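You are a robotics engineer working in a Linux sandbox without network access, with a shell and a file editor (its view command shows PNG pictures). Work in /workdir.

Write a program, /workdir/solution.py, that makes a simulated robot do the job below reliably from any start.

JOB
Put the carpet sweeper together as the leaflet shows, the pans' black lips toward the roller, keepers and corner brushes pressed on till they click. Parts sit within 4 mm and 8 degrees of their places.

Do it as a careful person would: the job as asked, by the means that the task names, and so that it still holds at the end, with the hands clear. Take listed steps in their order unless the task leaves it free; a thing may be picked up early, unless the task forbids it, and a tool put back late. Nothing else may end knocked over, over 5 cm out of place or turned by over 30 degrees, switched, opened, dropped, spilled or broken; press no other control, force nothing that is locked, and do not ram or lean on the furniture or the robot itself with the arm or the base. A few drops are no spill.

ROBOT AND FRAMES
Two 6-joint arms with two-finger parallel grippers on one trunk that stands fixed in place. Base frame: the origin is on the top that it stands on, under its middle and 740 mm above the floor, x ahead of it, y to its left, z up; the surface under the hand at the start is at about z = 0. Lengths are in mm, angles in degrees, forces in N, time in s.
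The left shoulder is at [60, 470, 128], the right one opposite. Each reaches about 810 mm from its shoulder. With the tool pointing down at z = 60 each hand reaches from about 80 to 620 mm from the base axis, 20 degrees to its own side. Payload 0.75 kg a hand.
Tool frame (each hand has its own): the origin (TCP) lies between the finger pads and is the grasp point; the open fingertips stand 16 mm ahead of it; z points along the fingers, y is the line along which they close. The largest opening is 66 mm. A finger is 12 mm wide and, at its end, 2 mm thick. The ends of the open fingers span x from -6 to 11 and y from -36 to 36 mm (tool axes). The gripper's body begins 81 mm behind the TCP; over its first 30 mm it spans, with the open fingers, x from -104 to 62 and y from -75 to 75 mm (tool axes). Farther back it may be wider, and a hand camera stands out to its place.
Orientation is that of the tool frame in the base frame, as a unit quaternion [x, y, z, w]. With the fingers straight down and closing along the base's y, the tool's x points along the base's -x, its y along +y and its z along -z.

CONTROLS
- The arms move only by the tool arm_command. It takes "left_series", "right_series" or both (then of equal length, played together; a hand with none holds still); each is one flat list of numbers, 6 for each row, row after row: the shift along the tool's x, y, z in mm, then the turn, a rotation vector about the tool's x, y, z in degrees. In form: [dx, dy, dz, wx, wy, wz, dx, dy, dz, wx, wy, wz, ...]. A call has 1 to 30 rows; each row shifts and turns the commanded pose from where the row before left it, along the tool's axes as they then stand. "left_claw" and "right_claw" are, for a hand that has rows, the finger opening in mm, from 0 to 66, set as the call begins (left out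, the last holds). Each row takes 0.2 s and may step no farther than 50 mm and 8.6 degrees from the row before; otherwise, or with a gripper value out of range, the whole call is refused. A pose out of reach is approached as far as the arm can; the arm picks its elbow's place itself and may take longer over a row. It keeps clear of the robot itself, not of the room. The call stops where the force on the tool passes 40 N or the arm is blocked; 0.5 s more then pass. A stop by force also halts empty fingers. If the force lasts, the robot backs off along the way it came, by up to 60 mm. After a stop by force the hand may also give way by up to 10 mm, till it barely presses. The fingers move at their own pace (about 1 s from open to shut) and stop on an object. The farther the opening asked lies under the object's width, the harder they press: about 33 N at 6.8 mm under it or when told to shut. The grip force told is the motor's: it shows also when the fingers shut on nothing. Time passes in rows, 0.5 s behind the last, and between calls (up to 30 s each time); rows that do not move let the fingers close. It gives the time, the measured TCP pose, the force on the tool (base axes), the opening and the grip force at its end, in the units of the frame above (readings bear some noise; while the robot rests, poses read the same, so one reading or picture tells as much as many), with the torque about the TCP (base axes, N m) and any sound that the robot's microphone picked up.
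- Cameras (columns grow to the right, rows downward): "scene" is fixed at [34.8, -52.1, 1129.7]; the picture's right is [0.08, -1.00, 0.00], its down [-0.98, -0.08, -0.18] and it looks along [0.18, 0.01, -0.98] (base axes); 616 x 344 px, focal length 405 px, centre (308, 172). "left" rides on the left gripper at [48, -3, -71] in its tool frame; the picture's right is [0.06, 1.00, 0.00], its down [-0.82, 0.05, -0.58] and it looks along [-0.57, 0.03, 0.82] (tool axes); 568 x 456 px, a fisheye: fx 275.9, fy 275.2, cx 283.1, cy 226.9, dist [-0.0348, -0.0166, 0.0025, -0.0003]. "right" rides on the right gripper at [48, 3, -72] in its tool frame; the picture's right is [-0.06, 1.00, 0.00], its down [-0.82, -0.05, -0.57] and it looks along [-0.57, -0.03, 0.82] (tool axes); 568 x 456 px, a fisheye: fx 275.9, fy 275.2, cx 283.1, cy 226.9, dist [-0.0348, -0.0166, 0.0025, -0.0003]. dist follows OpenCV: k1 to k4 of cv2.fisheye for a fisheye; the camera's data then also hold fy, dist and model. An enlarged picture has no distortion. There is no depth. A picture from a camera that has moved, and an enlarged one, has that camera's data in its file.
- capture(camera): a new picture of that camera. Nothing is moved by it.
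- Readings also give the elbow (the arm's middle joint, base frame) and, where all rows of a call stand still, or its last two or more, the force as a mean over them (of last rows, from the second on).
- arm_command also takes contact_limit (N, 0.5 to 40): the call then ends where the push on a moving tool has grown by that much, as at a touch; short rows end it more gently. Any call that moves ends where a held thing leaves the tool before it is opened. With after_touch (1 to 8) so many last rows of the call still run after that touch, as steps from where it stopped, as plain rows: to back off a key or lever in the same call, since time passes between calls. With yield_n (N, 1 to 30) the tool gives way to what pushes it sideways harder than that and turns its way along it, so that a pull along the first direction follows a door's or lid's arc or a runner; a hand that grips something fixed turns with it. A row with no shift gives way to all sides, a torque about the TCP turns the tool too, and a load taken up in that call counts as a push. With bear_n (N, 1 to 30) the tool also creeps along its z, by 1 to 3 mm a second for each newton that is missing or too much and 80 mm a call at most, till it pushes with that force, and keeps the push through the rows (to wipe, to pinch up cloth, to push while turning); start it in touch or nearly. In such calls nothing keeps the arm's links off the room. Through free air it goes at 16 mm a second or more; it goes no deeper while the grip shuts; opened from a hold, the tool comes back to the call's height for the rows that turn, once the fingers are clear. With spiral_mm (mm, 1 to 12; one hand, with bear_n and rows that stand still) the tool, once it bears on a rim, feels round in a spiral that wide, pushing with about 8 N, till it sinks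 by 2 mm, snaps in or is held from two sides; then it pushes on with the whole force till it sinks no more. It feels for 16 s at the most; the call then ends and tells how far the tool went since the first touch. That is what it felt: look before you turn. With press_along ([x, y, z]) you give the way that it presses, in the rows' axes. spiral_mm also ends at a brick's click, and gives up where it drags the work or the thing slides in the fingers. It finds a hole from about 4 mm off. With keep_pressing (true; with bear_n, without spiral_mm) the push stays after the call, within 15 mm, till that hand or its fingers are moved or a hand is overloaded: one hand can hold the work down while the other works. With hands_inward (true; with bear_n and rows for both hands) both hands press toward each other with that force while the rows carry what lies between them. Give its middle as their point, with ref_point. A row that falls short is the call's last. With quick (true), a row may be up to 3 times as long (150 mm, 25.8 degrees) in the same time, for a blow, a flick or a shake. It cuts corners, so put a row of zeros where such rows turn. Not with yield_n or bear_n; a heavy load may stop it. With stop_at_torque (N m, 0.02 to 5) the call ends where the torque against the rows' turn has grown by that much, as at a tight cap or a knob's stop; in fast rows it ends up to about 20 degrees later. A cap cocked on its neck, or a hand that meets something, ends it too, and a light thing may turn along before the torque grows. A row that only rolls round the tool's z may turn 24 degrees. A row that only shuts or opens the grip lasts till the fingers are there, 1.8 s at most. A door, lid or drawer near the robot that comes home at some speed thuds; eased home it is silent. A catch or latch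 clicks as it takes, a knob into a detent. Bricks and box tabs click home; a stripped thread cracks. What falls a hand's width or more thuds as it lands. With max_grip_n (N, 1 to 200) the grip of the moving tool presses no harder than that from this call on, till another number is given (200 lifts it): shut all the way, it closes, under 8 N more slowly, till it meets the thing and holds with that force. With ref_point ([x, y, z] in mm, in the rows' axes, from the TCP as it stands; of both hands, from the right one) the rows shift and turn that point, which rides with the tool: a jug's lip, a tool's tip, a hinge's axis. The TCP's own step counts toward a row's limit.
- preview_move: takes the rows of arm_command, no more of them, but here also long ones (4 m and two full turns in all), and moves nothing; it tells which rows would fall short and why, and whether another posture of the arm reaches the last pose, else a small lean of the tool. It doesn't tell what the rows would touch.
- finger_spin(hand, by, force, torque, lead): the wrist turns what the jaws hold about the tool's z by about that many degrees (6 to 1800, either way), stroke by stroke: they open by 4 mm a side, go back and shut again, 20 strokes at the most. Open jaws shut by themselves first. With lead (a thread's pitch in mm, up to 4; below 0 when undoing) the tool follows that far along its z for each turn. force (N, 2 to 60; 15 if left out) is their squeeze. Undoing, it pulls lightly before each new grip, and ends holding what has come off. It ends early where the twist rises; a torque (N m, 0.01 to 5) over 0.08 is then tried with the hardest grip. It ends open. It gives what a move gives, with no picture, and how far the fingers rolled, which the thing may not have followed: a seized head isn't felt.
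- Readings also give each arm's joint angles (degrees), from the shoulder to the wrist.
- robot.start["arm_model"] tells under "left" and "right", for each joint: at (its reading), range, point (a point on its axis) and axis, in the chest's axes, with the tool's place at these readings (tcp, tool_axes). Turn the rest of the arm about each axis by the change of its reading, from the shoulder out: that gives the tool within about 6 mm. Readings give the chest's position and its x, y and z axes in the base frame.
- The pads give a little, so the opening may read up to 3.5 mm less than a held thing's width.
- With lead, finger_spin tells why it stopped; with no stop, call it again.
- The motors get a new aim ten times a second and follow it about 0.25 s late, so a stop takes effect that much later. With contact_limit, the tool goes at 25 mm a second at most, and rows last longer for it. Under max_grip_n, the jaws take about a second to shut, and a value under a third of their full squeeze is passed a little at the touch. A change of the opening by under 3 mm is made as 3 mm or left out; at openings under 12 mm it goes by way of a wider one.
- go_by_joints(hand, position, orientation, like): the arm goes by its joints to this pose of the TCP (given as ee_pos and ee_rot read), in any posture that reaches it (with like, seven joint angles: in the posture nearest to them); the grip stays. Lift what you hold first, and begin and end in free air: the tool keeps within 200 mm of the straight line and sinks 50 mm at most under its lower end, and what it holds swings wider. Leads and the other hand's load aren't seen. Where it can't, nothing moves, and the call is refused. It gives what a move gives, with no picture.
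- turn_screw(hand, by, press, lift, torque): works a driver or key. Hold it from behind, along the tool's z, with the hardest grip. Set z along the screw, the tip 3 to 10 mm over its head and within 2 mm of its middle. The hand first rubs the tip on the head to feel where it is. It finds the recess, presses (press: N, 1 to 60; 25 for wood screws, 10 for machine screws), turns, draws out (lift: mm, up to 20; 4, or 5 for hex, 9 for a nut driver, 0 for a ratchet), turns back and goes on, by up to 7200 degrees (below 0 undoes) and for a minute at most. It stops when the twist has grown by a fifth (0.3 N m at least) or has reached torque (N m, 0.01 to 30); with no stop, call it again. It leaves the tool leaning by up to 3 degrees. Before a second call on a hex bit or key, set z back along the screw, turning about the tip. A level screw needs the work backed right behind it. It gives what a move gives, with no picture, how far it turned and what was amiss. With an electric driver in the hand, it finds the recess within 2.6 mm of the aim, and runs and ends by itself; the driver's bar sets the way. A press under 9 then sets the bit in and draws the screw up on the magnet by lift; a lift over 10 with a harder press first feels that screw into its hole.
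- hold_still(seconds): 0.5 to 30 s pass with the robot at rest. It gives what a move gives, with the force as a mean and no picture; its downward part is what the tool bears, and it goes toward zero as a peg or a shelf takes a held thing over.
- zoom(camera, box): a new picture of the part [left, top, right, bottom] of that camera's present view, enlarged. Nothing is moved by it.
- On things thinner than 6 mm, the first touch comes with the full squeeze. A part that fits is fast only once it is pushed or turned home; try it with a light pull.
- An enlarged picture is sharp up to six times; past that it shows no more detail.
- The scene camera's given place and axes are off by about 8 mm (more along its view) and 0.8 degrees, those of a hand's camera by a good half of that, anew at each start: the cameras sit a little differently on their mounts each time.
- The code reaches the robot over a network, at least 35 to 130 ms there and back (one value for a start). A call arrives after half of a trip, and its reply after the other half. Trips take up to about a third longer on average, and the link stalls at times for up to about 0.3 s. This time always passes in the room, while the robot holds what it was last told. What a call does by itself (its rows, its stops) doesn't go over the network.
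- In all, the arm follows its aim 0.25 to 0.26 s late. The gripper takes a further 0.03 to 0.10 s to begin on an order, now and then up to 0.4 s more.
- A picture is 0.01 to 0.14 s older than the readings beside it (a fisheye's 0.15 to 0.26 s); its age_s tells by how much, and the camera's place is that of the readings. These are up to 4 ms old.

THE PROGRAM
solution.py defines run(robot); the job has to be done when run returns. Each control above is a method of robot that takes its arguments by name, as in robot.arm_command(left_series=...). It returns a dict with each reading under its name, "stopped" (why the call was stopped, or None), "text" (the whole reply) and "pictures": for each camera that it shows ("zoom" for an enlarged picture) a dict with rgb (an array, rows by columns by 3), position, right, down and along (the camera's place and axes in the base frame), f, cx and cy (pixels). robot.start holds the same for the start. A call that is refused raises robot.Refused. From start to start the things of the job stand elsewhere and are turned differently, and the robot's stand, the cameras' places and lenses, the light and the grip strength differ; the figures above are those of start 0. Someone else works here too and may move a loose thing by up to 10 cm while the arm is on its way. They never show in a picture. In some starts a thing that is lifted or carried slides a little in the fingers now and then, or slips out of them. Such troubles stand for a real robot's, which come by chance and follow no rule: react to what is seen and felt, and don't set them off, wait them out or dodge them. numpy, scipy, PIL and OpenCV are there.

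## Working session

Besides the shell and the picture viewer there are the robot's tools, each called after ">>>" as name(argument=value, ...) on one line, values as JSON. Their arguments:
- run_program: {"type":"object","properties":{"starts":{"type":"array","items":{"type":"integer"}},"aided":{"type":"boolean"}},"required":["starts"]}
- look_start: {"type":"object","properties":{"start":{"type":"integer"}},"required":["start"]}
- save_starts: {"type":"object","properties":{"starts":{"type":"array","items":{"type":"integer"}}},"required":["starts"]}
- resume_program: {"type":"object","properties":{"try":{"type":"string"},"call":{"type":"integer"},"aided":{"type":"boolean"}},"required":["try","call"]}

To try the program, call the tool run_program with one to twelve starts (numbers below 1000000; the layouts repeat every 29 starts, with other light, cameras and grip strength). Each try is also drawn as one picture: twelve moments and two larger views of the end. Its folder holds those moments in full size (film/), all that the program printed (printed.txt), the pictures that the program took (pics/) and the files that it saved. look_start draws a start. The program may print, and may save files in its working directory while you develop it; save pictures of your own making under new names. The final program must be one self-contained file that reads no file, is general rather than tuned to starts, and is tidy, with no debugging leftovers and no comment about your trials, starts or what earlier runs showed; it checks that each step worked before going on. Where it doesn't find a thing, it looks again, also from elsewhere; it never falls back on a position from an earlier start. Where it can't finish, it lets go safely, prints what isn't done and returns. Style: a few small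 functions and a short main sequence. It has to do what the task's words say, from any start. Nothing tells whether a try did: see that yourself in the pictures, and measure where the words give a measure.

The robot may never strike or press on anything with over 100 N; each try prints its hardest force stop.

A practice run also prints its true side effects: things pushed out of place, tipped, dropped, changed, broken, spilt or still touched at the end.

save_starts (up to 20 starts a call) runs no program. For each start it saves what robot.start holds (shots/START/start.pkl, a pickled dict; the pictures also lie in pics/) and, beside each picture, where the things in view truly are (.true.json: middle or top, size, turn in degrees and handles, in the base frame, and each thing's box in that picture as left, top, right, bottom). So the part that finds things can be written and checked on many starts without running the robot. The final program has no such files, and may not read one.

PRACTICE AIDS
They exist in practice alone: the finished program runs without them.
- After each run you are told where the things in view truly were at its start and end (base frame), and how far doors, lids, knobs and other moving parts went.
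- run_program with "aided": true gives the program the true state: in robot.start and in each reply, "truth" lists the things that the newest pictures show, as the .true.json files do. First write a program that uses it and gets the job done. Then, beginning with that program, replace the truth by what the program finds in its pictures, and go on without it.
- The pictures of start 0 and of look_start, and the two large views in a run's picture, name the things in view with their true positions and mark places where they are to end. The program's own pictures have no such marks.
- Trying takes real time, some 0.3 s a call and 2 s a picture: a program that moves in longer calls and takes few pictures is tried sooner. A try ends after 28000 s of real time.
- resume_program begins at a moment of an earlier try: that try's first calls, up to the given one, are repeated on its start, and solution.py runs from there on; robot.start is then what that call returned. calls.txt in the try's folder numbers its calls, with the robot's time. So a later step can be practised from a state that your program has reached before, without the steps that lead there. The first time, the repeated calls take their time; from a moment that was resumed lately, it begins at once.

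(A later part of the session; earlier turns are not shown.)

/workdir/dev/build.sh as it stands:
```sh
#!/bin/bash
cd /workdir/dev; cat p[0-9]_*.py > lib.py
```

```bash
cd /workdir/dev; sed -i "/if DEBUG and kind.stud: check_hold(bench, arm); print('  at'/d" p9_job.py; ./build.sh; cat devdriver.py; cat final.py; cat hooks.py; wc -l p*.py; cat p5*.py p6*.py | head -420
```

```text
import sys; sys.path.insert(0,'/workdir/dev')
import hooks,lib
lib.DEBUG=1; lib.checkpoint=hooks.checkpoint
def run(robot):
    hooks.drive(lib,robot)
"""Builds the single-file program from the parts, without the debugging lines."""
import glob,re,sys
src=''.join(open(f).read() for f in sorted(glob.glob('/workdir/dev/p[0-9]_*.py')))
out=[]
for l in src.split('\n'):
    if l.strip()=='DEBUG=0': continue
    if l.strip().startswith('if DEBUG'):
        if out[-1].strip().startswith('except') : out.append(l[:len(l)-len(l.lstrip())]+'pass#X')
        continue
    if out and out[-1].endswith('pass#X'):
        ind=len(out[-1])-len(out[-1].lstrip())
        if l.strip() and len(l)-len(l.lstrip())==ind: out.pop()
        else: out[-1]=out[-1][:-2]
    out.append(l)
open(sys.argv[1] if len(sys.argv)>1 else '/workdir/solution.py','w').write('\n'.join(out))
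"""dev only: numbers the pictures, logs fits and truth."""
import sys,pickle,time
sys.path.insert(0,'/workdir/dev')
import numpy as np
np.set_printoptions(precision=2,suppress=True,linewidth=200)
LOG=dict(views={},fits=[],truth={},calls=[],notes=[])
class Tap:
    def __init__(s,robot): s._r=robot; s.n=0; s.start=robot.start; s.Refused=robot.Refused; s.mark(robot.start); s.last=robot.start
    def mark(s,r):
        for k,p in r.get('pictures',{}).items(): p['id']=f'{s.n:03d}_{k}'
        if r.get('truth'): LOG['truth'][s.n]=r['truth']
    def __getattr__(s,name):
        f=getattr(s._r,name)
        def call(**k):
            r=f(**k); s.n+=1; s.mark(r)
            LOG['calls'].append((s.n,name,{a:b for a,b in k.items() if 'series' not in a},{a:b for a,b in r.items() if a not in('pictures','truth')}))
            if 'time' in r: s.last=r
            return r
        return call
def install(lib,robot):
    tap=Tap(robot); init=lib.View.__init__; fit=lib.fit; LOG['tap']=None
    def vinit(v,p,*a): init(v,p,*a); v.id=p.get('id')
    lib.View.__init__=vinit
    def name(sh):
        for k,v in vars(lib).items():
            if v is sh: return k
            if getattr(v,'shape',None) is sh: return k
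                for kk,vv in v.items():
                    if vv is sh or getattr(vv,'shape',None) is sh: return kk
    def lfit(shape,guess,spread,views,*a,**k):
        T,q=fit(shape,guess,spread,views,*a,**k)
        LOG['fits'].append(dict(n=tap.n,shape=name(shape),guess=guess,spread=spread,pose=T,share=q,views=[(v.id,v.pose,getattr(v,'tool',None),getattr(v,'opening',None),v.cast) for v in views]))
        return T,q
    lib.fit=lfit
    if hasattr(lib,'Arm'):
        pv=lib.Arm.place_view
        def lpv(a,v):
            r=pv(a,v); LOG['views'][v.id]=dict(pose=v.pose,tool=v.tool,opening=v.opening,cast=v.cast,q=v.read_joints,side=a.side); return r
        lib.Arm.place_view=lpv
        sd=lib.Arm.send
        def lsd(a,*x,**k):
            sd(a,*x,**k); LOG.setdefault('cmd',[]).append((tap.n,a.side,a.command,a.read_pose(),a.reading[a.side+'_force'],a.reading[a.side+'_torque']))
        lib.Arm.send=lsd
    return tap
def save(**k): LOG.update(k); pickle.dump(LOG,open('log.pkl','wb'))

class _P(pickle.Pickler):
    def persistent_id(s,o):
        import lib
        if isinstance(o,Tap): return 'robot'
        if isinstance(o,lib.Kind): return o.name
def checkpoint(bench):
    with open(f'ck_{bench.robot.n}.pkl','wb') as f: _P(f).dump(bench)
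def restore(robot,run,n):
    import lib,glob
    class U(pickle.Unpickler):
        def persistent_load(s,k): return robot if k=='robot' else [x for x in lib.KINDS if x.name==k][0]
    robot.n=n; b=U(open(f'/workdir/runs/{run}/ck_{n}.pkl','rb')).load()
    return b
def drive(lib,robot,job=None):
    import traceback
    robot=install(lib,robot); sys.stdout=open('out.txt','w',1); benches=[]; init=lib.Bench.__init__
    def binit(b,r): init(b,r); benches.append(b)
    lib.Bench.__init__=binit
    try:
        if job: job(robot,benches)
        else: lib.run(robot)
    except Exception: traceback.print_exc(file=sys.stdout)
    bench=benches[0]; save(H=bench.housing,arms={h:(a.offsets,a.mount,a.camera) for h,a in bench.arms.items()}); sys.stdout=sys.__stdout__
    print(''.join(l.replace('; trying again','')[:80].rstrip()+'\n' for l in open('out.txt') if 'again' in l or l.startswith(('Stopped','Not done','The sw','Trace')) or 'Error' in l)[-1100:],robot.n,'calls')
def practise_drops(lib,plan,seed=0):
    """dev only: lets the n-th final carry of a kind fall on the way, to practise the recovery. plan: {(kind name, n): share of the way}"""
    count={}; insert=lib.insert
    def my_insert(bench,arm,seat):
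        name=arm.load.kind.name; count[name]=count.get(name,0)+1; f=plan.get((name,count[name]))
        if f is None: return insert(bench,arm,seat)
        follow=arm.follow
        def cut(path,**k):
            del arm.follow; n=max(1,min(int(len(path)*f),len(path)-1)); print('DROP',name,bench.robot.n)
            follow(path[:n],learn=False); follow(path[n-1:n+1],learn=False,opening=66); arm.set_fingers(0)
            raise lib.Setback('dropped for practice')
        arm.follow=cut; lib.carry(bench,arm,bench.housing@lib.shift(z=60)@seat)
    lib.insert=my_insert
  168 p1_geom.py
  177 p2_shapes.py
  248 p3_vision.py
   78 p4_kin.py
  170 p5_arm.py
   80 p6_cal.py
  221 p7_find.py
  131 p8_plan.py
  513 p9_job.py
 1786 total


# ---------------------------------------------------------------- moving an arm

class Setback(Exception):
    """A step did not come off; the reason is the message."""


class GiveUp(Exception):
    """The job cannot be finished; the reason is the message."""


def offset(tool, goal, point):
    """How far a point of the hand has to go to a goal, and its turn about the vertical as the way of a part's end."""
    return np.r_[apply(goal, point) - apply(tool, point), 1.6 * unstep(goal @ inv(tool))[5]]


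class Arm:
    """One arm, spoken to in true poses: it makes up for the joints' offsets and friction."""

    def __init__(self, robot, side):
        self.robot, self.side, self.reading = robot, side, robot.start
        self.offsets, self.mount = np.zeros(6), np.zeros(6)
        first = View(robot.start["pictures"][side])
        self.camera, self.cast, self.wood_share = inv(self.read_pose()) @ first.pose, first.cast, first.wood_share
        self.command, self.tied = self.read_pose(), False
        self.learnt, self.heard, self.asked = np.zeros((3, 6)), "", OPEN
        self.load, self.held = None, None  # the part in the fingers, and its pose in the tool's axes

    def note(self, reply):
        self.reading = reply
        self.heard += reply.get("heard") or ""
        if DEBUG and reply.get("heard"): print('  HEARD', reply["heard"])

    def read_pose(self):
        rotation = Rotation.from_quat(self.reading[self.side + "_ee_rot"]).as_matrix()
        return frame(self.reading[self.side + "_ee_pos"], rotation)

    def joints(self):
        return joints_for(self.side, self.read_pose()) + self.offsets

    def tool(self):
        return forward(self.side, self.joints())

    def opening(self):
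        return self.reading[self.side + "_opening"]

    def holds(self):
        return self.asked == 0 and self.opening() > 1.5

    def eye(self, read_joints):
        return forward(self.side, read_joints + self.offsets) @ step(self.mount) @ self.camera

    def look(self):
        view = View(self.robot.capture(camera=self.side)["pictures"][self.side])
        if view.wood_share > self.wood_share:
            self.cast, self.wood_share = view.cast, view.wood_share
        view.cast = self.cast
        view.read_joints, view.opening = joints_for(self.side, self.read_pose()), self.opening()
        return self.place_view(view)

    def place_view(self, view):
        view.pose, view.tool = self.eye(view.read_joints), forward(self.side, view.read_joints + self.offsets)
        view.hidden = [(FINGER, view.tool @ side @ shift(y=view.opening / 2), 1.0) for side in (np.eye(4), MIRROR)]
        return view

    def aim(self, q, way):
        """The command that brings the joints to q, each going its way (1, -1, or 0 to stay stuck)."""
        out = norm(forward(self.side, q)[:2, 3] - shoulder(self.side)[:2])
        sag = np.array([0, -0.0024 * out, -0.5, 0, 0, 0])
        friction = np.array([0.22, 0.1 + 0.0013 * out, 0.6, 0.22, 0.25, 0.3])
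        learnt = np.where(way == 0, self.learnt[1:].mean(0), self.learnt[way, range(6)])
        return forward(self.side, q - self.offsets + sag + friction * way + learnt)

    def tie(self):
        """Makes the command known, after a start or a stop; where that is refused, it is done after the next move."""
        self.command, self.tied = self.read_pose(), False
        with contextlib.suppress(self.robot.Refused):
            self.note(self.robot.go_by_joints(hand=self.side, position=self.command[:3, 3].tolist(),
                                              orientation=self.reading[self.side + "_ee_rot"]))
            self.tied = True

    def send(self, poses, opening=None, **options):
        rows = []
        for pose in poses:
            change = unstep(inv(self.command) @ pose)
            pieces = int(max(norm(change[:3]) / 48, norm(change[3:]) / 8.3)) + 1
            for left in range(pieces, 0, -1):
                rows.append(unstep(inv(self.command) @ pose) / left)
                self.command = self.command @ step(rows[-1])
        if opening is not None:
            options[self.side + "_claw"] = self.asked = float(opening)
        for i in range(0, len(rows), 30):
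            series = {self.side + "_series": np.ravel(rows[i:i + 30]).tolist()}
            self.note(self.robot.arm_command(**series, **options))
            if reason := self.reading["stopped"] or "out of reach" in self.reading["text"] and "out of reach":
                self.tie()
                raise Setback(reason)
        if not self.tied:
            self.tie()

    def follow(self, path, learn=True, rest=False, **options):
        """Moves through a list of joint angles."""
        ways = np.diff([self.joints(), *path], axis=0)
        ways = (np.sign(ways) * (np.abs(ways) > 0.02)).astype(int)
        poses = [self.aim(q, way) for q, way in zip(path, ways)]
        self.send(poses + poses[-1:] * (1 + rest) + [self.aim(path[-1], 0 * ways[-1])] * rest, **options)
        if learn:
            self.learnt[ways[-1], range(6)] += 0.25 * np.clip(path[-1] - self.joints(), -0.5, 0.5)

    def route(self, start, goal, pace=35.0):
        """Joint angles from pose to pose: straight if they are near, else swinging round the shoulder."""
        a, b = joints_for(self.side, start), joints_for(self.side, goal)
        length = norm(goal[:3, 3] - start[:3, 3])
        count = int(max(length / pace, np.abs(b - a).max() / 7)) + 1
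        path = []
        for f in np.arange(1, count + 1) / count:
            pose = forward(self.side, a + f * (b - a))
            first = 0 if length < 150 else 2
            pose[first:3, 3] = (start + f * (goal - start))[first:3, 3]
            path.append(joints_for(self.side, within_reach(self.side, pose, 598)).clip(*LIMITS))
        return path

    def move(self, *goals, pace=35.0, **options):
        poses = [self.tool(), *goals]
        self.follow([q for a, b in zip(poses, poses[1:]) for q in self.route(a, b, pace)], **options)

    def effects(self, point):
        """How a point of the hand shifts, and the hand turns about the vertical, per degree of each joint."""
        q, tool = self.joints(), self.tool()
        return np.array([offset(tool, forward(self.side, q + 0.1 * joint), point) / 0.1 for joint in np.eye(6)])

    def nudge(self, error, point, joints):
        """The change of these joints that takes up an error; without the shoulder, the height is left as it is."""
        rows = [0, 1, 2, 3] if 1 in joints else [0, 1, 3]
        effect, change = self.effects(point)[joints][:, rows], np.zeros(6)
        change[joints] = np.linalg.solve(effect @ effect.T + 0.05 * np.eye(len(joints)), effect @ error[rows])
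        change[joints] *= np.abs(change[joints]) * norm(effect) > 0.3
        return change

    def settle(self, goal, point, tolerance=0.5):
        """Brings a point of the hand to where the goal has it, in small steps of the wrist, which sticks least."""
        for _ in range(8):
            error = offset(self.tool(), goal, point)
            level = abs(error[2]) < 2 * tolerance
            if level and max(norm(error[:2]), abs(error[3])) < tolerance:
                return
            if norm(error) > 4.5:
                self.move(goal, rest=True)
            else:
                self.follow([self.joints() + self.nudge(error, point, [1, 3, 4, 5][int(level):])], rest=True)

    def lower(self, drop, point):
        """Goes straight down, or till the hand or its load meets something.

        The shoulder alone leads at first, as joints that break loose one after the other would swerve."""
        q, first = self.joints(), self.nudge(np.array([0, 0, -min(drop, 8), 0]), point, [1, 3, 4, 5])
        rest = self.route(forward(self.side, q + first), shift(z=-drop) @ self.tool(), 4) if drop > 8 else []
        with contextlib.suppress(Setback):
            self.follow([q + first * f for f in (0.3, 0.65, 1)] + rest, learn=False, contact_limit=10)

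    def press(self, force):
        """Pushes straight down with the fingertips, and eases off again."""
        q, lean = self.joints(), -force * np.degrees(self.effects(FINGERTIPS)[:, 2]) / 1000 / STIFFNESS
        for shares in ((0.4, 0.8, 1, 1, 1), (0.5, 0.15)):
            self.send([self.aim(q + share * lean, np.zeros(6, int)) for share in shares])
            if DEBUG: print('  push', force, offset(forward(self.side, q), self.tool(), FINGERTIPS).round(1), self.reading[self.side + '_force'])

    def set_fingers(self, opening):
        self.send([self.command], opening)


# ---------------------------------------------------------------- calibration

def outlines(view, mask, z, least=12):
    """For each patch of a mask, its outline as it would lie on a level."""
    contours, _ = cv2.findContours(mask.astype(np.uint8), cv2.RETR_EXTERNAL, cv2.CHAIN_APPROX_NONE)
    return [view.on_level(c[:, 0], z) for c in contours if cv2.contourArea(c) >= least]


def rectangle(points):
    """Middle, heading and length of the long side of the smallest rectangle round points."""
    middle, (a, b), angle = cv2.minAreaRect(points[:, :2].astype(np.float32))
    return np.array(middle), angle + 90 * (b > a), max(a, b)


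def find_housing(view):
    """The housing's pose in a view that shows a good part of it, or None."""
    best, best_share = None, 0.4
    for points in outlines(view, view.colour("red") > 0.5, 30, 300):
        middle, angle, length = rectangle(points)
        if 150 < length < 420 and 100 < middle[0] < 560 and abs(middle[1]) < 350:
            for quarter in (0, 90):
                guess = shift(*middle) @ turn(z=wrap(angle + quarter, 180))
                pose, share = fit(HOUSING, guess, [25, 25, 12, 1.5, 1.5, 5], [view])
                if share > best_share:
                    best, best_share = shift(*pose[:2, 3]) @ turn(z=heading(pose[:2, 0])), share
    return best


def fit_mount(arm, views):
    """Where the camera sits on the hand, from the open fingers' ends in its pictures."""
    end = FINGER_END + [0, OPEN / 2, 0]
    ends = Shape(1.0, dark=[end, end * [1, -1, 1]])
    ends.keep(ends.p[:, 2] > -19)
    for view in views:
        view.pose, view.hidden = arm.camera, []
    pose, share = max((fit(ends, np.eye(4), [5, 5, 5, 0.5, 0.5, 0.5], views) for _ in range(3)), key=lambda f: f[1])
    arm.mount = unstep(inv(pose))
    return pose, share


def solve_offsets(sightings, fingers, housing):
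    """Sets the arms' offsets so that all sightings of the housing agree; gives its pose and their misses."""
    arms = list(fingers)

    def use(x):
        for arm, part in zip(arms, x[3:].reshape(-1, 12)):
            arm.offsets, arm.mount = part[:6], part[6:]
        return shift(*x[:2]) @ turn(z=x[2])

    def misses(x):
        back = inv(use(x))
        return np.array([unstep(back @ arm.eye(q) @ seen) * [1, 1, 1, 3, 3, 3] for arm, q, seen in sightings])

    def cost(x):
        return np.concatenate([misses(x).ravel() / 0.5] + [
            np.r_[arm.offsets / 3, arm.mount / [6, 6, 6, 0.6, 0.6, 0.6],
                  unstep(step(arm.mount) @ fingers[arm]) / [0.3, 0.2, 0.4, 0.7, 0.7, 0.4]] for arm in arms])

    start = np.concatenate([housing[:2, 3], [heading(housing[:2, 0])]] + [np.r_[a.offsets, a.mount] for a in arms])
    x = least_squares(cost, start, loss="soft_l1", f_scale=2, x_scale="jac", max_nfev=25).x
    return use(x), norm(misses(x))


SIGHTS = [(15, 0, 0, 200), (30, 15, -45, 140), (5, -15, -95, 130), (0, 0, -40, 110), (5, 15, 20, 140),
          (30, 0, 80, 130), (20, -20, 30, 190)]  # lean, sway, spin and depth of the looks at the housing


def sight_housing(arm, housing):
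    """Looks at the housing from several sides; gives the sightings and where the fingers show."""
    sightings, views, sign = [], [], SIDE[arm.side]
    for lean, sway, spin, depth in SIGHTS:
        arm.move(facing(arm.side, apply(housing, [0, 0, 30]), depth, lean, sign * sway, sign * spin))
        views.append(arm.look())
        pose, share = fit(HOUSING, housing, [20, 20, 12, 3, 3, 4], views[-1:])
        if share > 0.5:
            sightings.append((arm, views[-1].read_joints, inv(views[-1].pose) @ pose))
            housing = shift(*pose[:2, 3]) @ turn(z=heading(pose[:2, 0]))
    return sightings, fit_mount(arm, views[::2])[0]
```

```bash
cd /workdir; grep -n -v "^  \(housing\|part\|held\|left\|way up\)" runs/036_start152/out.txt | sed -n 1,140p | cut -c1-200
```

```text
1:moved 0.04663580647625476 14
2:cal [0.8 0.7 1.7 1.5 1.1 1.1 0.9 0.9 0.5 0.8 0.8 0.9 0.9 1. ]
3:roller 0 38
5:leaflet 1.0 [532.  45.  -0.]
6: spot roller 0.85 [468.0, 350.0, 25.0]
7: spot comb 0.71 [357.0, 350.0, 29.0]
8: spot comb 0.78 [403.0, 350.0, 28.0]
9: spot pan 0.74 [45.0, -260.0, 29.0]
10: spot pan 0.52 [411.0, -242.0, 29.0]
11: spot corner brush 0.61 [246.0, -460.0, 14.0]
12: spot corner brush 0.61 [115.0, -79.0, 15.0]
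13: spot corner brush 0.76 [449.0, -376.0, 16.0]
14: spot corner brush 0.59 [494.0, -16.0, 15.0]
15: spot wheel 0.53 [308.0, -164.0, 29.0]
16: spot wheel 0.59 [306.0, -292.0, 30.0]
17: spot wheel 0.1 [215.0, -27.0, 29.0]
18: spot wheel 0.01 [504.0, -570.0, 21.0]
19: spot wheel 0.51 [308.0, -356.0, 30.0]
20: spot wheel 0.06 [458.0, -576.0, 22.0]
21: spot wheel 0.08 [396.0, -570.0, 29.0]
22: spot wheel 0.06 [303.0, -581.0, 24.0]
23: spot wheel 0.62 [307.0, -228.0, 30.0]
24: spot keeper 0.83 [239.0, 425.0, 13.0]
25: spot keeper 0.8 [103.0, 113.0, 12.0]
26:roller 0 75
27: plan left 5 42 cost 0.3 0.3 0.0 to [336.  31.  37.   0.   0.  -1.]
31:  grip 40.8 27.1 [-0.3 -0.3 -0.9  0.3  0.3  0.1]
38:  hover [-0.1  0.1 13.1  0.3 -0.5  0.1]
39:  down [ 0.   0.4 -0.2  0.4 -0.5  0.2] [0.5, -0.5, 2.6]
43:  seat [-0.4  0.6  0.2  0.6 -0.3  0.6]
47:comb 0 100
48: plan left 6 5 cost 0.3 0.4 0.0 to [366.  31.  35.  -0.  -0.  -1.]
52:  grip 3.9 27.0 [ 0.1  0.4 -1.4 -0.3 -0.5  0. ]
59:  hover [ 0.1  0.1 20.3 -0.1  0.1 -0.1]
60:  down [-0.4 -0.1 -1.6 -0.2  0.1 -0.2] [0.3, 1.5, 2.6]
64:  seat [ 0.1 -0.4 -1.4 -0.1 -0.  -0.1]
68:comb 1 123
69: plan left 6 5 cost 0.3 0.3 0.0 to [306.  31.  35.  -0.   0.  -1.]
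73:  grip 3.9 26.6 [-0.1 -0.  -0.5  0.2 -0.5  0. ]
80:  hover [-0.5  0.3 19.9  0.2  0.1  0.1]
81:  down [ 0.1 -0.  -1.   0.1  0.   0.2] [0.7, 1.9, 5.3]
85:  seat [ 0.3 -0.2 -1.1  0.2  0.1  0. ]
89:pan 0 156
90: plan right 18 7.6 cost 0.7 2.4 0.0 to [409.  30.  30.  -0.   0.  -1.]
94:  grip 7.2 27.2 [-0.1  0.  -1.1  0.3  0.2  0.1]
101:  hover [ 0.3  0.1 43.4  0.   0.4  0.1]
102:  down [ 0.6 -0.  -0.5 -0.2  0.6 -0.1] [0.1, -1.2, 6.5]
106:  seat [-1.1 -0.6  0.4  0.2  0.5 -0.3]
110:pan 1 181
111: plan right 6 7.6 cost 0.3 0.7 0.0 to [263.  32.  33.  -0.  -0. 180.]
115:  grip 6.9 26.8 [-0.3 -0.5  0.8  0.2 -0.3 -0. ]
122:  hover [-0.1 -0.3 43.2 -0.9  0.2 -0.3]
123:  down [-2.   1.9 17.4 -0.6 -0.  -0.7] [-0.8, -3.1, 6.6]
128:  seat [ -1.9   0.3  18.6 -13.5  -0.3  -0. ]
132:  hover [-0.2  0.1 43.7  0.1 -0.  -0.2]
133:  down [-2.9  3.3 23.7  0.1 -0.  -0.3] [-0.7, -0.5, 3.6]
138:  seat [ -2.6  -3.8  24.9 -10.    0.5  -0.6]
143:  hover [ 4.7 14.5 42.4 -0.  -0.1 -0. ]
144:  down [ 4.5 14.5 40.8 -0.2 -0.1  0. ] [-1.7, -3.0, 5.5]
150:  seat [ 4.6 14.9 40.8  0.3 -0.2 -0.3]
172:  HEARD thud
173:pan: stopped in row 22 (right hand): the held thing left the tool; the commanded pose is now the measured one; trying again
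174:pan 1 253
175: examine pan [ 136. -206.  121.] 0.54 [  93. -275.   23.  150.   68.  -38.] 265
176: examine pan [  93. -275.   23.] 0.44 [  93. -276.   23.  150.   68.  -37.] 275
177:pan 1 275
178: plan right 11 7.6 cost 241.1 6.1 0.0 to [264.  32.  30.   0.   0. 179.]
179: plan right 88 3.5 cost 10.4 9.6 33.7 to [ 112. -146.   31.  -24.   88.   24.]
183:pan: the pan has been moved; trying again
184:pan 1 283
185: examine pan [  96. -275.   18.] 0.49 [  93. -275.   24.  149.   67.  -39.] 292
186:pan 1 292
187: plan right 11 7.6 cost 241.8 6.1 0.0 to [264.  32.  30.   0.   0. 179.]
188: plan right 89 3.5 cost 11.5 8.9 33.4 to [143. -22.  31. -24.  88.  24.]
193:pan: the pan is not between the fingers; trying again
194:pan 1 301
195: examine pan [  94. -275.   24.] 0.47 [  93. -276.   23.  150.   68.  -37.] 310
196:pan 1 310
197: plan right 11 7.6 cost 240.5 6.1 0.0 to [264.  32.  30.   0.   0. 179.]
198: plan right 56 3.5 cost 11.2 9.9 32.5 to [ 111. -134.   31.  -47.   81.   47.]
202:pan: the pan has been moved; trying again
203:pan 1 318
204: examine pan [  96. -274.   19.] 0.46 [  93. -276.   23.  150.   68.  -37.] 327
205:pan 1 327
206: plan right 11 7.6 cost 240.6 6.1 0.0 to [264.  32.  30.   0.   0. 179.]
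207: plan right 55 3.5 cost 10.0 11.3 134.2 to [170. -52.  31.   0.  90.   0.]
208:pan: there is no way to take hold of the pan where it lies; trying again
209:pan 1 327
210: examine pan [  93. -276.   23.] 0.45 [  93. -276.   23.  150.   68.  -37.] 337
211:pan 1 337
212: plan right 11 7.6 cost 240.5 6.1 0.0 to [264.  32.  30.   0.   0. 179.]
213: plan right 57 3.5 cost 12.4 8.9 33.5 to [  98. -151.   31.  110.   30. -110.]
216:pan: the pan is not where it was; trying again
217:pan 1 339
218: examine pan [  93. -276.   23.] 0.43 [  93. -276.   23.  150.   68.  -37.] 348
219:pan 1 348
220: plan right 11 7.6 cost 240.8 6.1 0.0 to [264.  32.  30.   0.   0. 179.]
221: plan right 55 3.5 cost 10.8 11.7 34.0 to [ 112. -153.   31.  -24.   88.   24.]
226:  grip 3.0 26.5 [ 0.1  0.3  0.9 -0.9 -0.3  0.5]
230:  down [-1.4  0.1  3.7  0.3 -0.5 -0.2] [0.0, -2.9, 7.0]
232:pan 1 370
233: plan left 15 7.6 cost 274.5 1.4 0.0 to [264.  32.  30.   0.   0. 179.]
234: plan left 38 49 cost 14.4 114.7 0.0 to [264.  32.  30.   0.   0. 179.]
235:pan: there is no way to take hold of the pan where it lies; trying again
236:pan 1 370
237: examine pan [ 114. -152.   30.] 0.43 [ 114. -152.   30.  -23.   87.   23.] 381
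238:pan 1 381
239: plan left 15 7.6 cost 274.7 1.4 0.0 to [264.  32.  30.   0.   0. 179.]
240: plan left 39 49 cost 15.5 11.3 4.6 to [ 95. 206.  26.   0.   0. -30.]
244:  grip 49.2 27.3 [-0.2 -1.4 -0.3 -0.9 -1.1  0.9]
247:  down [ 0.8  0.2 -0.5 -0.   0.1  0.6] [0.4, 3.8, 8.7]
249:pan 1 408
250: plan left 17 7.6 cost 0.3 0.3 0.0 to [264.  32.  30.   0.   0. 179.]
254:  grip 6.9 27.1 [-0.3  0.4 -1.1  0.3  0.2  0.1]
261:  hover [-0.1 -0.4 43.7 -0.1  0.7 -0.2]
262:  down [ 1.1  0.3  0.6 -0.   0.4  0. ] [-0.3, 0.7, 6.6]
266:  seat [0.4 0.3 0.5 0.  0.4 0.1]
270:corner brush 0 437
271: plan right 6 22 cost 0.3 0.4 0.0 to [428. -80.  49.  -0.   0.  -1.]
276:  grip 20.4 27.2 [-0.4  0.8  0.9  0.6  0.8 -0.3]
283:  hover [ 0.1  0.1 13.8 -1.3  2.  -0.1]
284:  down [ 1.9 -0.4  4.5 -1.5  2.1  0.1] [0.9, 1.0, 4.4]
288:  seat [ 1.7 -0.2  4.5 -2.1  1.6  0.1]
292:  tips [ 0.8  0.6  3.2 -0.4] [-3.2, -5.0, 4.5] [ 0.04  0.17 -0.98]
293:  push 18 [-0.4 -1.6 -1.2  0.2] [-1.9, -2.8, 13.9]
294:  push 18 [-0.1 -0.2 -0.   0. ] [-2.0, -1.7, 3.5]
295:  tips [ 0.6  0.5  3.  -0.3] [0.1, -1.0, 6.0] [ 0.04  0.17 -0.98]
296:  HEARD snap
297:  push 24 [-0.4 -1.1 -1.5  0.2] [1.5, 1.3, 18.2]
298:  push 24 [-0.2 -0.3 -0.8  0. ] [-1.9, -2.2, 3.3]
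299:corner brush 1 491
300: plan right 5 22 cost 0.3 0.3 4.6 to [114.  -4.  12.   0.   0.   0.]
305:  grip 20.4 27.4 [-0.   0.1  0.5  0.6 -0.1  0.1]
308:  down [ 0.3  2.2 -1.5  0.2 -0.4 -0.2] [0.4, 4.7, -0.1]
310:corner brush 1 510
311: plan left 5 22 cost 0.3 0.3 0.0 to [429. 142.  52.   0.  -0.  -0.]
316:  grip 20.1 26.7 [-0.5 -0.2  0.5 -0.1 -0.5 -0.2]
323:  hover [-0.  -0.5 14.9  0.1 -0.1  0.2]
324:  down [-0.6  0.7  5.3  0.7  0.3  0.2] [2.0, -2.1, 4.8]
328:  seat [-0.4  0.6  5.9  1.   0.7  0.2]
```

```bash
cd /workdir; sed -n 111,173p runs/036_start152/out.txt | cut -c1-160; ls runs/036_start152 | head -50; cat dev/p8_plan.py
```

```text
 plan right 6 7.6 cost 0.3 0.7 0.0 to [263.  32.  33.  -0.  -0. 180.]
  part 0.97 0.83 [ 0.4 -0.  -0.4 -0.1  0.1 -0.1]
  part 0.98 0.78 [-0.7 -0.   0.5  0.1  0.2 -0.1]
  part 0.92 0.45 [ 0.3  0.6  0.3 -0.1  0.1  0.1]
  grip 6.9 26.8 [-0.3 -0.5  0.8  0.2 -0.3 -0. ]
  held 6.9
  part 0.9 0.69 [-0.1 -0.6 -4.4  0.5 -0.2 -0.1]
  housing 1.0 [-1.  -1.2 -2.8  0.   0.3 -0.2]
  held 6.9
  part 0.79 0.69 [-0.   0.7 -0.7 -0.4 -0.2 -0.1]
  housing 1.0 [ 0.9  0.5 -0.1  0.  -0.1 -0. ]
  hover [-0.1 -0.3 43.2 -0.9  0.2 -0.3]
  down [-2.   1.9 17.4 -0.6 -0.  -0.7] [-0.8, -3.1, 6.6]
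  held 7.2
  part 0.32 0.48 [ 0.1  0.6  1.9 -1.1  0.3 -0.2]
  part 0.81 0.61 [  0.2  -1.5   0.7 -12.9  -0.3   0.8]
  housing 0.9 [ 0.1  0.1 -0.4 -0.  -0.1  0.2]
  seat [ -1.9   0.3  18.6 -13.5  -0.3  -0. ]
  held 6.9
  part 0.85 0.63 [-0.2 -1.1  0.1 -0.6  0.5 -0.3]
  housing 0.75 [ 0.3 -0.   0.4  0.  -0.  -0. ]
  hover [-0.2  0.1 43.7  0.1 -0.  -0.2]
  down [-2.9  3.3 23.7  0.1 -0.  -0.3] [-0.7, -0.5, 3.6]
  held 7.2
  part 0.37 0.49 [-0.1 -0.8  1.1 -0.6 -0.1 -0.3]
  part 0.92 0.6 [ -0.1  -6.3   0.5 -10.2   0.4  -0. ]
  housing 0.94 [ 0.4 -0.4 -0.7  0.1 -0.   0.2]
  seat [ -2.6  -3.8  24.9 -10.    0.5  -0.6]
  held 6.9
  part 0.93 0.56 [-0.1 -1.1  0.1 -0.8  0.1 -0.2]
  housing 0.5 [-1.3 -0.  -1.9 -0.   0.1  0. ]
  housing 0.9 [-2.9 -0.  -1.4 -0.1  0.1  0.5]
  hover [ 4.7 14.5 42.4 -0.  -0.1 -0. ]
  down [ 4.5 14.5 40.8 -0.2 -0.1  0. ] [-1.7, -3.0, 5.5]
  held 6.9
  part 0.93 0.63 [ 0.   0.4  0.   0.5 -0.  -0.3]
  housing 0.45 [ 1.5  0.   2.4 -0.  -0.1  0.1]
  housing 0.45 [ 2.8  0.   1.7 -0.  -0.1  0.2]
  housing 0.4 [ 4.6  0.   0.7 -0.  -0.   0.1]
  seat [ 4.6 14.9 40.8  0.3 -0.2 -0.3]
  held 6.9
  part 0.94 0.55 [-0.   0.1  0.   0.1  0.  -0.1]
  housing 0.45 [ 1.3  0.   2.1 -0.  -0.1  0.1]
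  housing 0.5 [ 2.5 -0.   1.5 -0.  -0.1  0.1]
  housing 0.45 [ 4.2 -0.   0.6  0.  -0.  -0.2]
  held 6.9
  part 0.94 0.6 [0.  0.1 0.  0.1 0.  0.1]
  housing 1.0 [ 0.1 -0.  -0.   0.   0.  -0.2]
  held 6.9
  part 0.92 0.57 [-0.   0.   0.   0.   0.1  0. ]
  housing 0.55 [ 0.2  0.   0.4 -0.  -0.   0. ]
  housing 0.55 [ 0.4 -0.   0.3 -0.  -0.   0. ]
  housing 0.55 [ 0.5 -0.   0.3 -0.  -0.  -0.1]
  held 6.9
  part 0.94 0.58 [-0.   0.3 -0.  -0.  -0.   0. ]
  housing 0.95 [ 0.3 -0.   0.1  0.1  0.  -0.3]
  held 6.9
  part 0.94 0.6 [ 0.  -0.2  0.1  0.1 -0.   0. ]
  housing 0.6 [ 0.2 -0.   0.4 -0.  -0.   0. ]
  housing 0.6 [ 0.4 -0.   0.3  0.  -0.  -0. ]
  housing 0.6 [ 0.7 -0.   0.1  0.  -0.  -0.1]
  HEARD thud
pan: stopped in row 22 (right hand): the held thing left the tool; the commanded pose is now the measured one; trying again
calls.txt
ck_100.pkl
ck_123.pkl
ck_156.pkl
ck_181.pkl
ck_253.pkl
ck_275.pkl
ck_283.pkl
ck_292.pkl
ck_301.pkl
ck_310.pkl
ck_318.pkl
ck_327.pkl
ck_337.pkl
ck_339.pkl
ck_348.pkl
ck_370.pkl
ck_38.pkl
ck_381.pkl
ck_408.pkl
ck_437.pkl
ck_491.pkl
ck_510.pkl
ck_558.pkl
ck_603.pkl
ck_643.pkl
ck_667.pkl
ck_686.pkl
ck_716.pkl
ck_748.pkl
ck_75.pkl
ck_765.pkl
ck_790.pkl
ck_798.pkl
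ck_842.pkl
ck_880.pkl
film
film.png
log.pkl
out.txt
pics
printed.txt
solution.py


# ---------------------------------------------------------------- choosing grips and ways

class Relief:
    """How high things stand over each square millimetre of the table, and within three margins round it."""

    MARGINS = ((1, 100.0), (3, 1.0), (8, 0.4))  # each with the cost of coming that near

    def __init__(self, solids, wall):
        heights, self.wall = np.zeros(EXTENT.astype(int), np.float32), wall
        slices = [(z, points[points[:, 2] > z - 1]) for points in solids for z in np.unique(points[:, 2].round())]
        for z, points in sorted(slices, key=lambda piece: piece[0]):
            outline = cv2.convexHull((8 * (points[:, :2] - CORNER))[:, ::-1].astype(np.int32))
            cv2.fillConvexPoly(heights, outline, z, shift=3)
        discs = (cv2.getStructuringElement(cv2.MORPH_ELLIPSE, (2 * m - 1,) * 2) for m, _ in self.MARGINS)
        self.heights = [cv2.dilate(heights, disc) + min(m, 2) - 1 for disc, (m, _) in zip(discs, self.MARGINS)]

    @staticmethod
    def cell(points):
        return tuple(np.moveaxis((points[..., :2] - CORNER).round().clip(0, EXTENT - 1).astype(int), -1, 0))

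    def ground(self, points):
        return self.heights[0][self.cell(points)]

    def crowding(self, points):
        """The cost of having clouds of points where they are; far out it counts on walls."""
        (x, y, z), cell = np.moveaxis(points, -1, 0), self.cell(points)
        near = sum(cost * (z < heights[cell]).any(-1) for heights, (_, cost) in zip(self.heights, self.MARGINS))
        return near + np.maximum(np.maximum(x - self.wall, np.abs(y) - 560), 0).max(-1) / 25


def efforts(kind, holds, pose, relief, gap, failures=()):
    """For each arm and grip, what it costs to hold the part at this pose, and with which of the part's turns.

    It costs more to hold it much as it was held in one of the failures, each an arm's side and a tool pose."""
    tools = pose @ kind.turns[:, None] @ np.array([grip.tool for grip in holds])
    tilt = np.degrees(np.arccos(-tools[..., 2, 2].clip(-1, 1)))
    camera_height = tools[..., 2, :3] @ [48, 0, -71]
    cost = (tilt / 25) ** 2 + 100 * (tilt > 53) + (86 - camera_height) / 50 + [grip.cost for grip in holds]
    cost += (tools[..., 2, 1] / 0.13) ** 2 + 100 * (np.abs(tools[..., 2, 1]) > 0.68)
    for i, j in np.argwhere(cost < 100):
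        hand = hand_points(round(holds[j].width + 2 * gap), True)
        crowding = relief.crowding(apply(tools[i, j], hand))
        if crowding >= 100 and holds[j].cost >= SPARE:  # as a last resort the fingers' edges may graze something
            crowding = 30 + relief.crowding(apply(tools[i, j], hand * [0.65, 1, 1] + [1, 0, -1]))
        cost[i, j] += crowding
    cost = np.array([cost + strain(side, tools) for side in SIDE])
    for side, tool in failures:
        alike = np.exp(-(((tools - tool) / [0.6, 0.6, 0.6, 25]) ** 2).sum((-1, -2)))
        cost += np.multiply.outer([1 + (other == side) for other in SIDE], alike)
    return cost.min(1), cost.argmin(1)


def free_spots(kind, relief, wood):
    """Roomy poses for a part on bare table that both arms may reach, at all headings."""
    bare = wood & (relief.heights[0][::int(CELL), ::int(CELL)] < 2)
    room = CELL * cv2.distanceTransform(bare.astype(np.uint8), cv2.DIST_L2, 5)
    for rest, yaw in itertools.product(kind.layings, range(0, 360, 30)):
        places = RNG.uniform([90, -220], [280, 220], (150, 2))
        outline = apply(turn(z=yaw) @ rest, kind.shape.p[::5])[:, :2]
        free = room[tuple(((places[:, None] + outline - CORNER) / CELL).astype(int).T)].min(0)
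        worth = np.minimum(free, 45) - np.abs(places[:, 1]) / 6 - 100 * (free < 12)
        yield from (shift(*places[i]) @ turn(z=yaw) @ rest for i in np.argsort(-worth)[:2] if free[i] >= 12)


def easiest(relief, side, tools, costs, opening):
    """The one of the tool poses that costs least, strain and crowding counted in."""
    crowding = [relief.crowding(apply(tool, hand_points(opening))) for tool in tools]
    return tools[np.argmin(costs + crowding + strain(side, tools))]


def slants(point, leans):
    """Poses at a point with z pointing down, at all headings and these leans, and the cost of each lean."""
    yaws, leans = np.array(list(itertools.product(range(0, 360, 15), leans))).T
    return np.array([downward(point, yaw, lean) for yaw, lean in zip(yaws, leans)]), leans


Leg = collections.namedtuple("Leg", "side part grip goal landing final")
REGRIP = 4.0  # the cost of putting a part down on the way


def easiest_leg(bench, parts, holds, seat, failures):
    """The cost of the easiest way for one of the parts to a seat, over the table if need be, and its first leg."""
    def links(take):
        return np.array([take[0] + put for put, _ in ends])

    kind, goals = parts[0].kind, [seat]
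    starts = [efforts(kind, holds, part.pose, bench.relief(part), GAP, failures) for part in parts]
    cost, turns = efforts(kind, holds, seat, bench.relief(*parts), GAP / 3, failures)
    ends = [(cost + [100 * (grip.cost >= SPARE) for grip in holds], turns)]
    lands = [0]  # for each goal, the one in which the part ends when it is let go there
    if min(links(start).min() for start in starts) > REGRIP + 1:
        relief = bench.relief()
        goals += free_spots(kind, relief, bench.wood)
        tips = [(j, goal @ tip) for j, goal in enumerate(goals) if abs(goal[2, 2]) < 0.1 for tip in kind.tipped]
        lands = [*range(len(goals)), *(j for j, _ in tips)]
        goals += [goal for _, goal in tips]
        ends += [efforts(kind, holds, goal, relief, GAP) for goal in goals[1:]]
    between = np.array([links(ends[j]).min((1, 2)) for j in lands]) + REGRIP
    onward = np.r_[0, between[1:, 0]]
    onward = np.minimum(onward, (between + onward).min(1))
    total = np.array([links(start) for start in starts]) + onward[:, None, None]
    i, j, arm, g = np.unravel_index(total.argmin(), total.shape)
    first, last = kind.turns[starts[i][1][arm, g]], kind.turns[ends[j][1][arm, g]]
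    if DEBUG: print(' plan', list(SIDE)[arm], g, holds[g].width, 'cost', round(starts[i][0][arm,g],1), round(ends[j][0][arm,g],1), round(onward[j],1), 'to', unstep(goals[j]).round())
    grip, spin = holds[g]._replace(tool=first @ holds[g].tool), last @ inv(first)
    return total.min(), Leg(list(SIDE)[arm], parts[i], grip, goals[j] @ spin, goals[lands[j]] @ spin, j == 0)


def plan(bench, kind, seat, failures):
    """The next leg on the way to fill a seat; a part that lies on the housing goes first."""
    parts = [part for part in bench.loose(kind) if bench.over_housing(part.pose[:3, 3])] or bench.loose(kind)
    cost, leg = easiest_leg(bench, parts, kind.grips, bench.housing @ kind.seats[seat], failures)
    if cost > 2 * SPARE + 3 * REGRIP:
        holds = kind.grips + [grip for pinch in kind.pinches for grip in spare_grips(kind.shape, *pinch)]
        cost, leg = easiest_leg(bench, parts, holds, bench.housing @ kind.seats[seat], failures)
    if cost >= 100:
        leg.part.astray = True
        raise Setback(f"there is no way to take hold of the {kind.name} where it lies")
    return leg


def resting_place(bench, arm, origin):
    """Where to leave the held part: on bare table if the grip allows it, else where it came from."""
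    kind, relief, places = arm.load.kind, bench.relief(arm.load), [(20, origin)]
    for spot in free_spots(kind, relief, bench.wood):
        costs, turns = efforts(kind, [Grip(inv(arm.held), arm.opening())], spot, relief, GAP)
        mine = list(SIDE).index(arm.side), 0
        places.append((costs[mine], spot @ kind.turns[turns[mine]]))
    return min(places, key=lambda place: place[0])[1]
```

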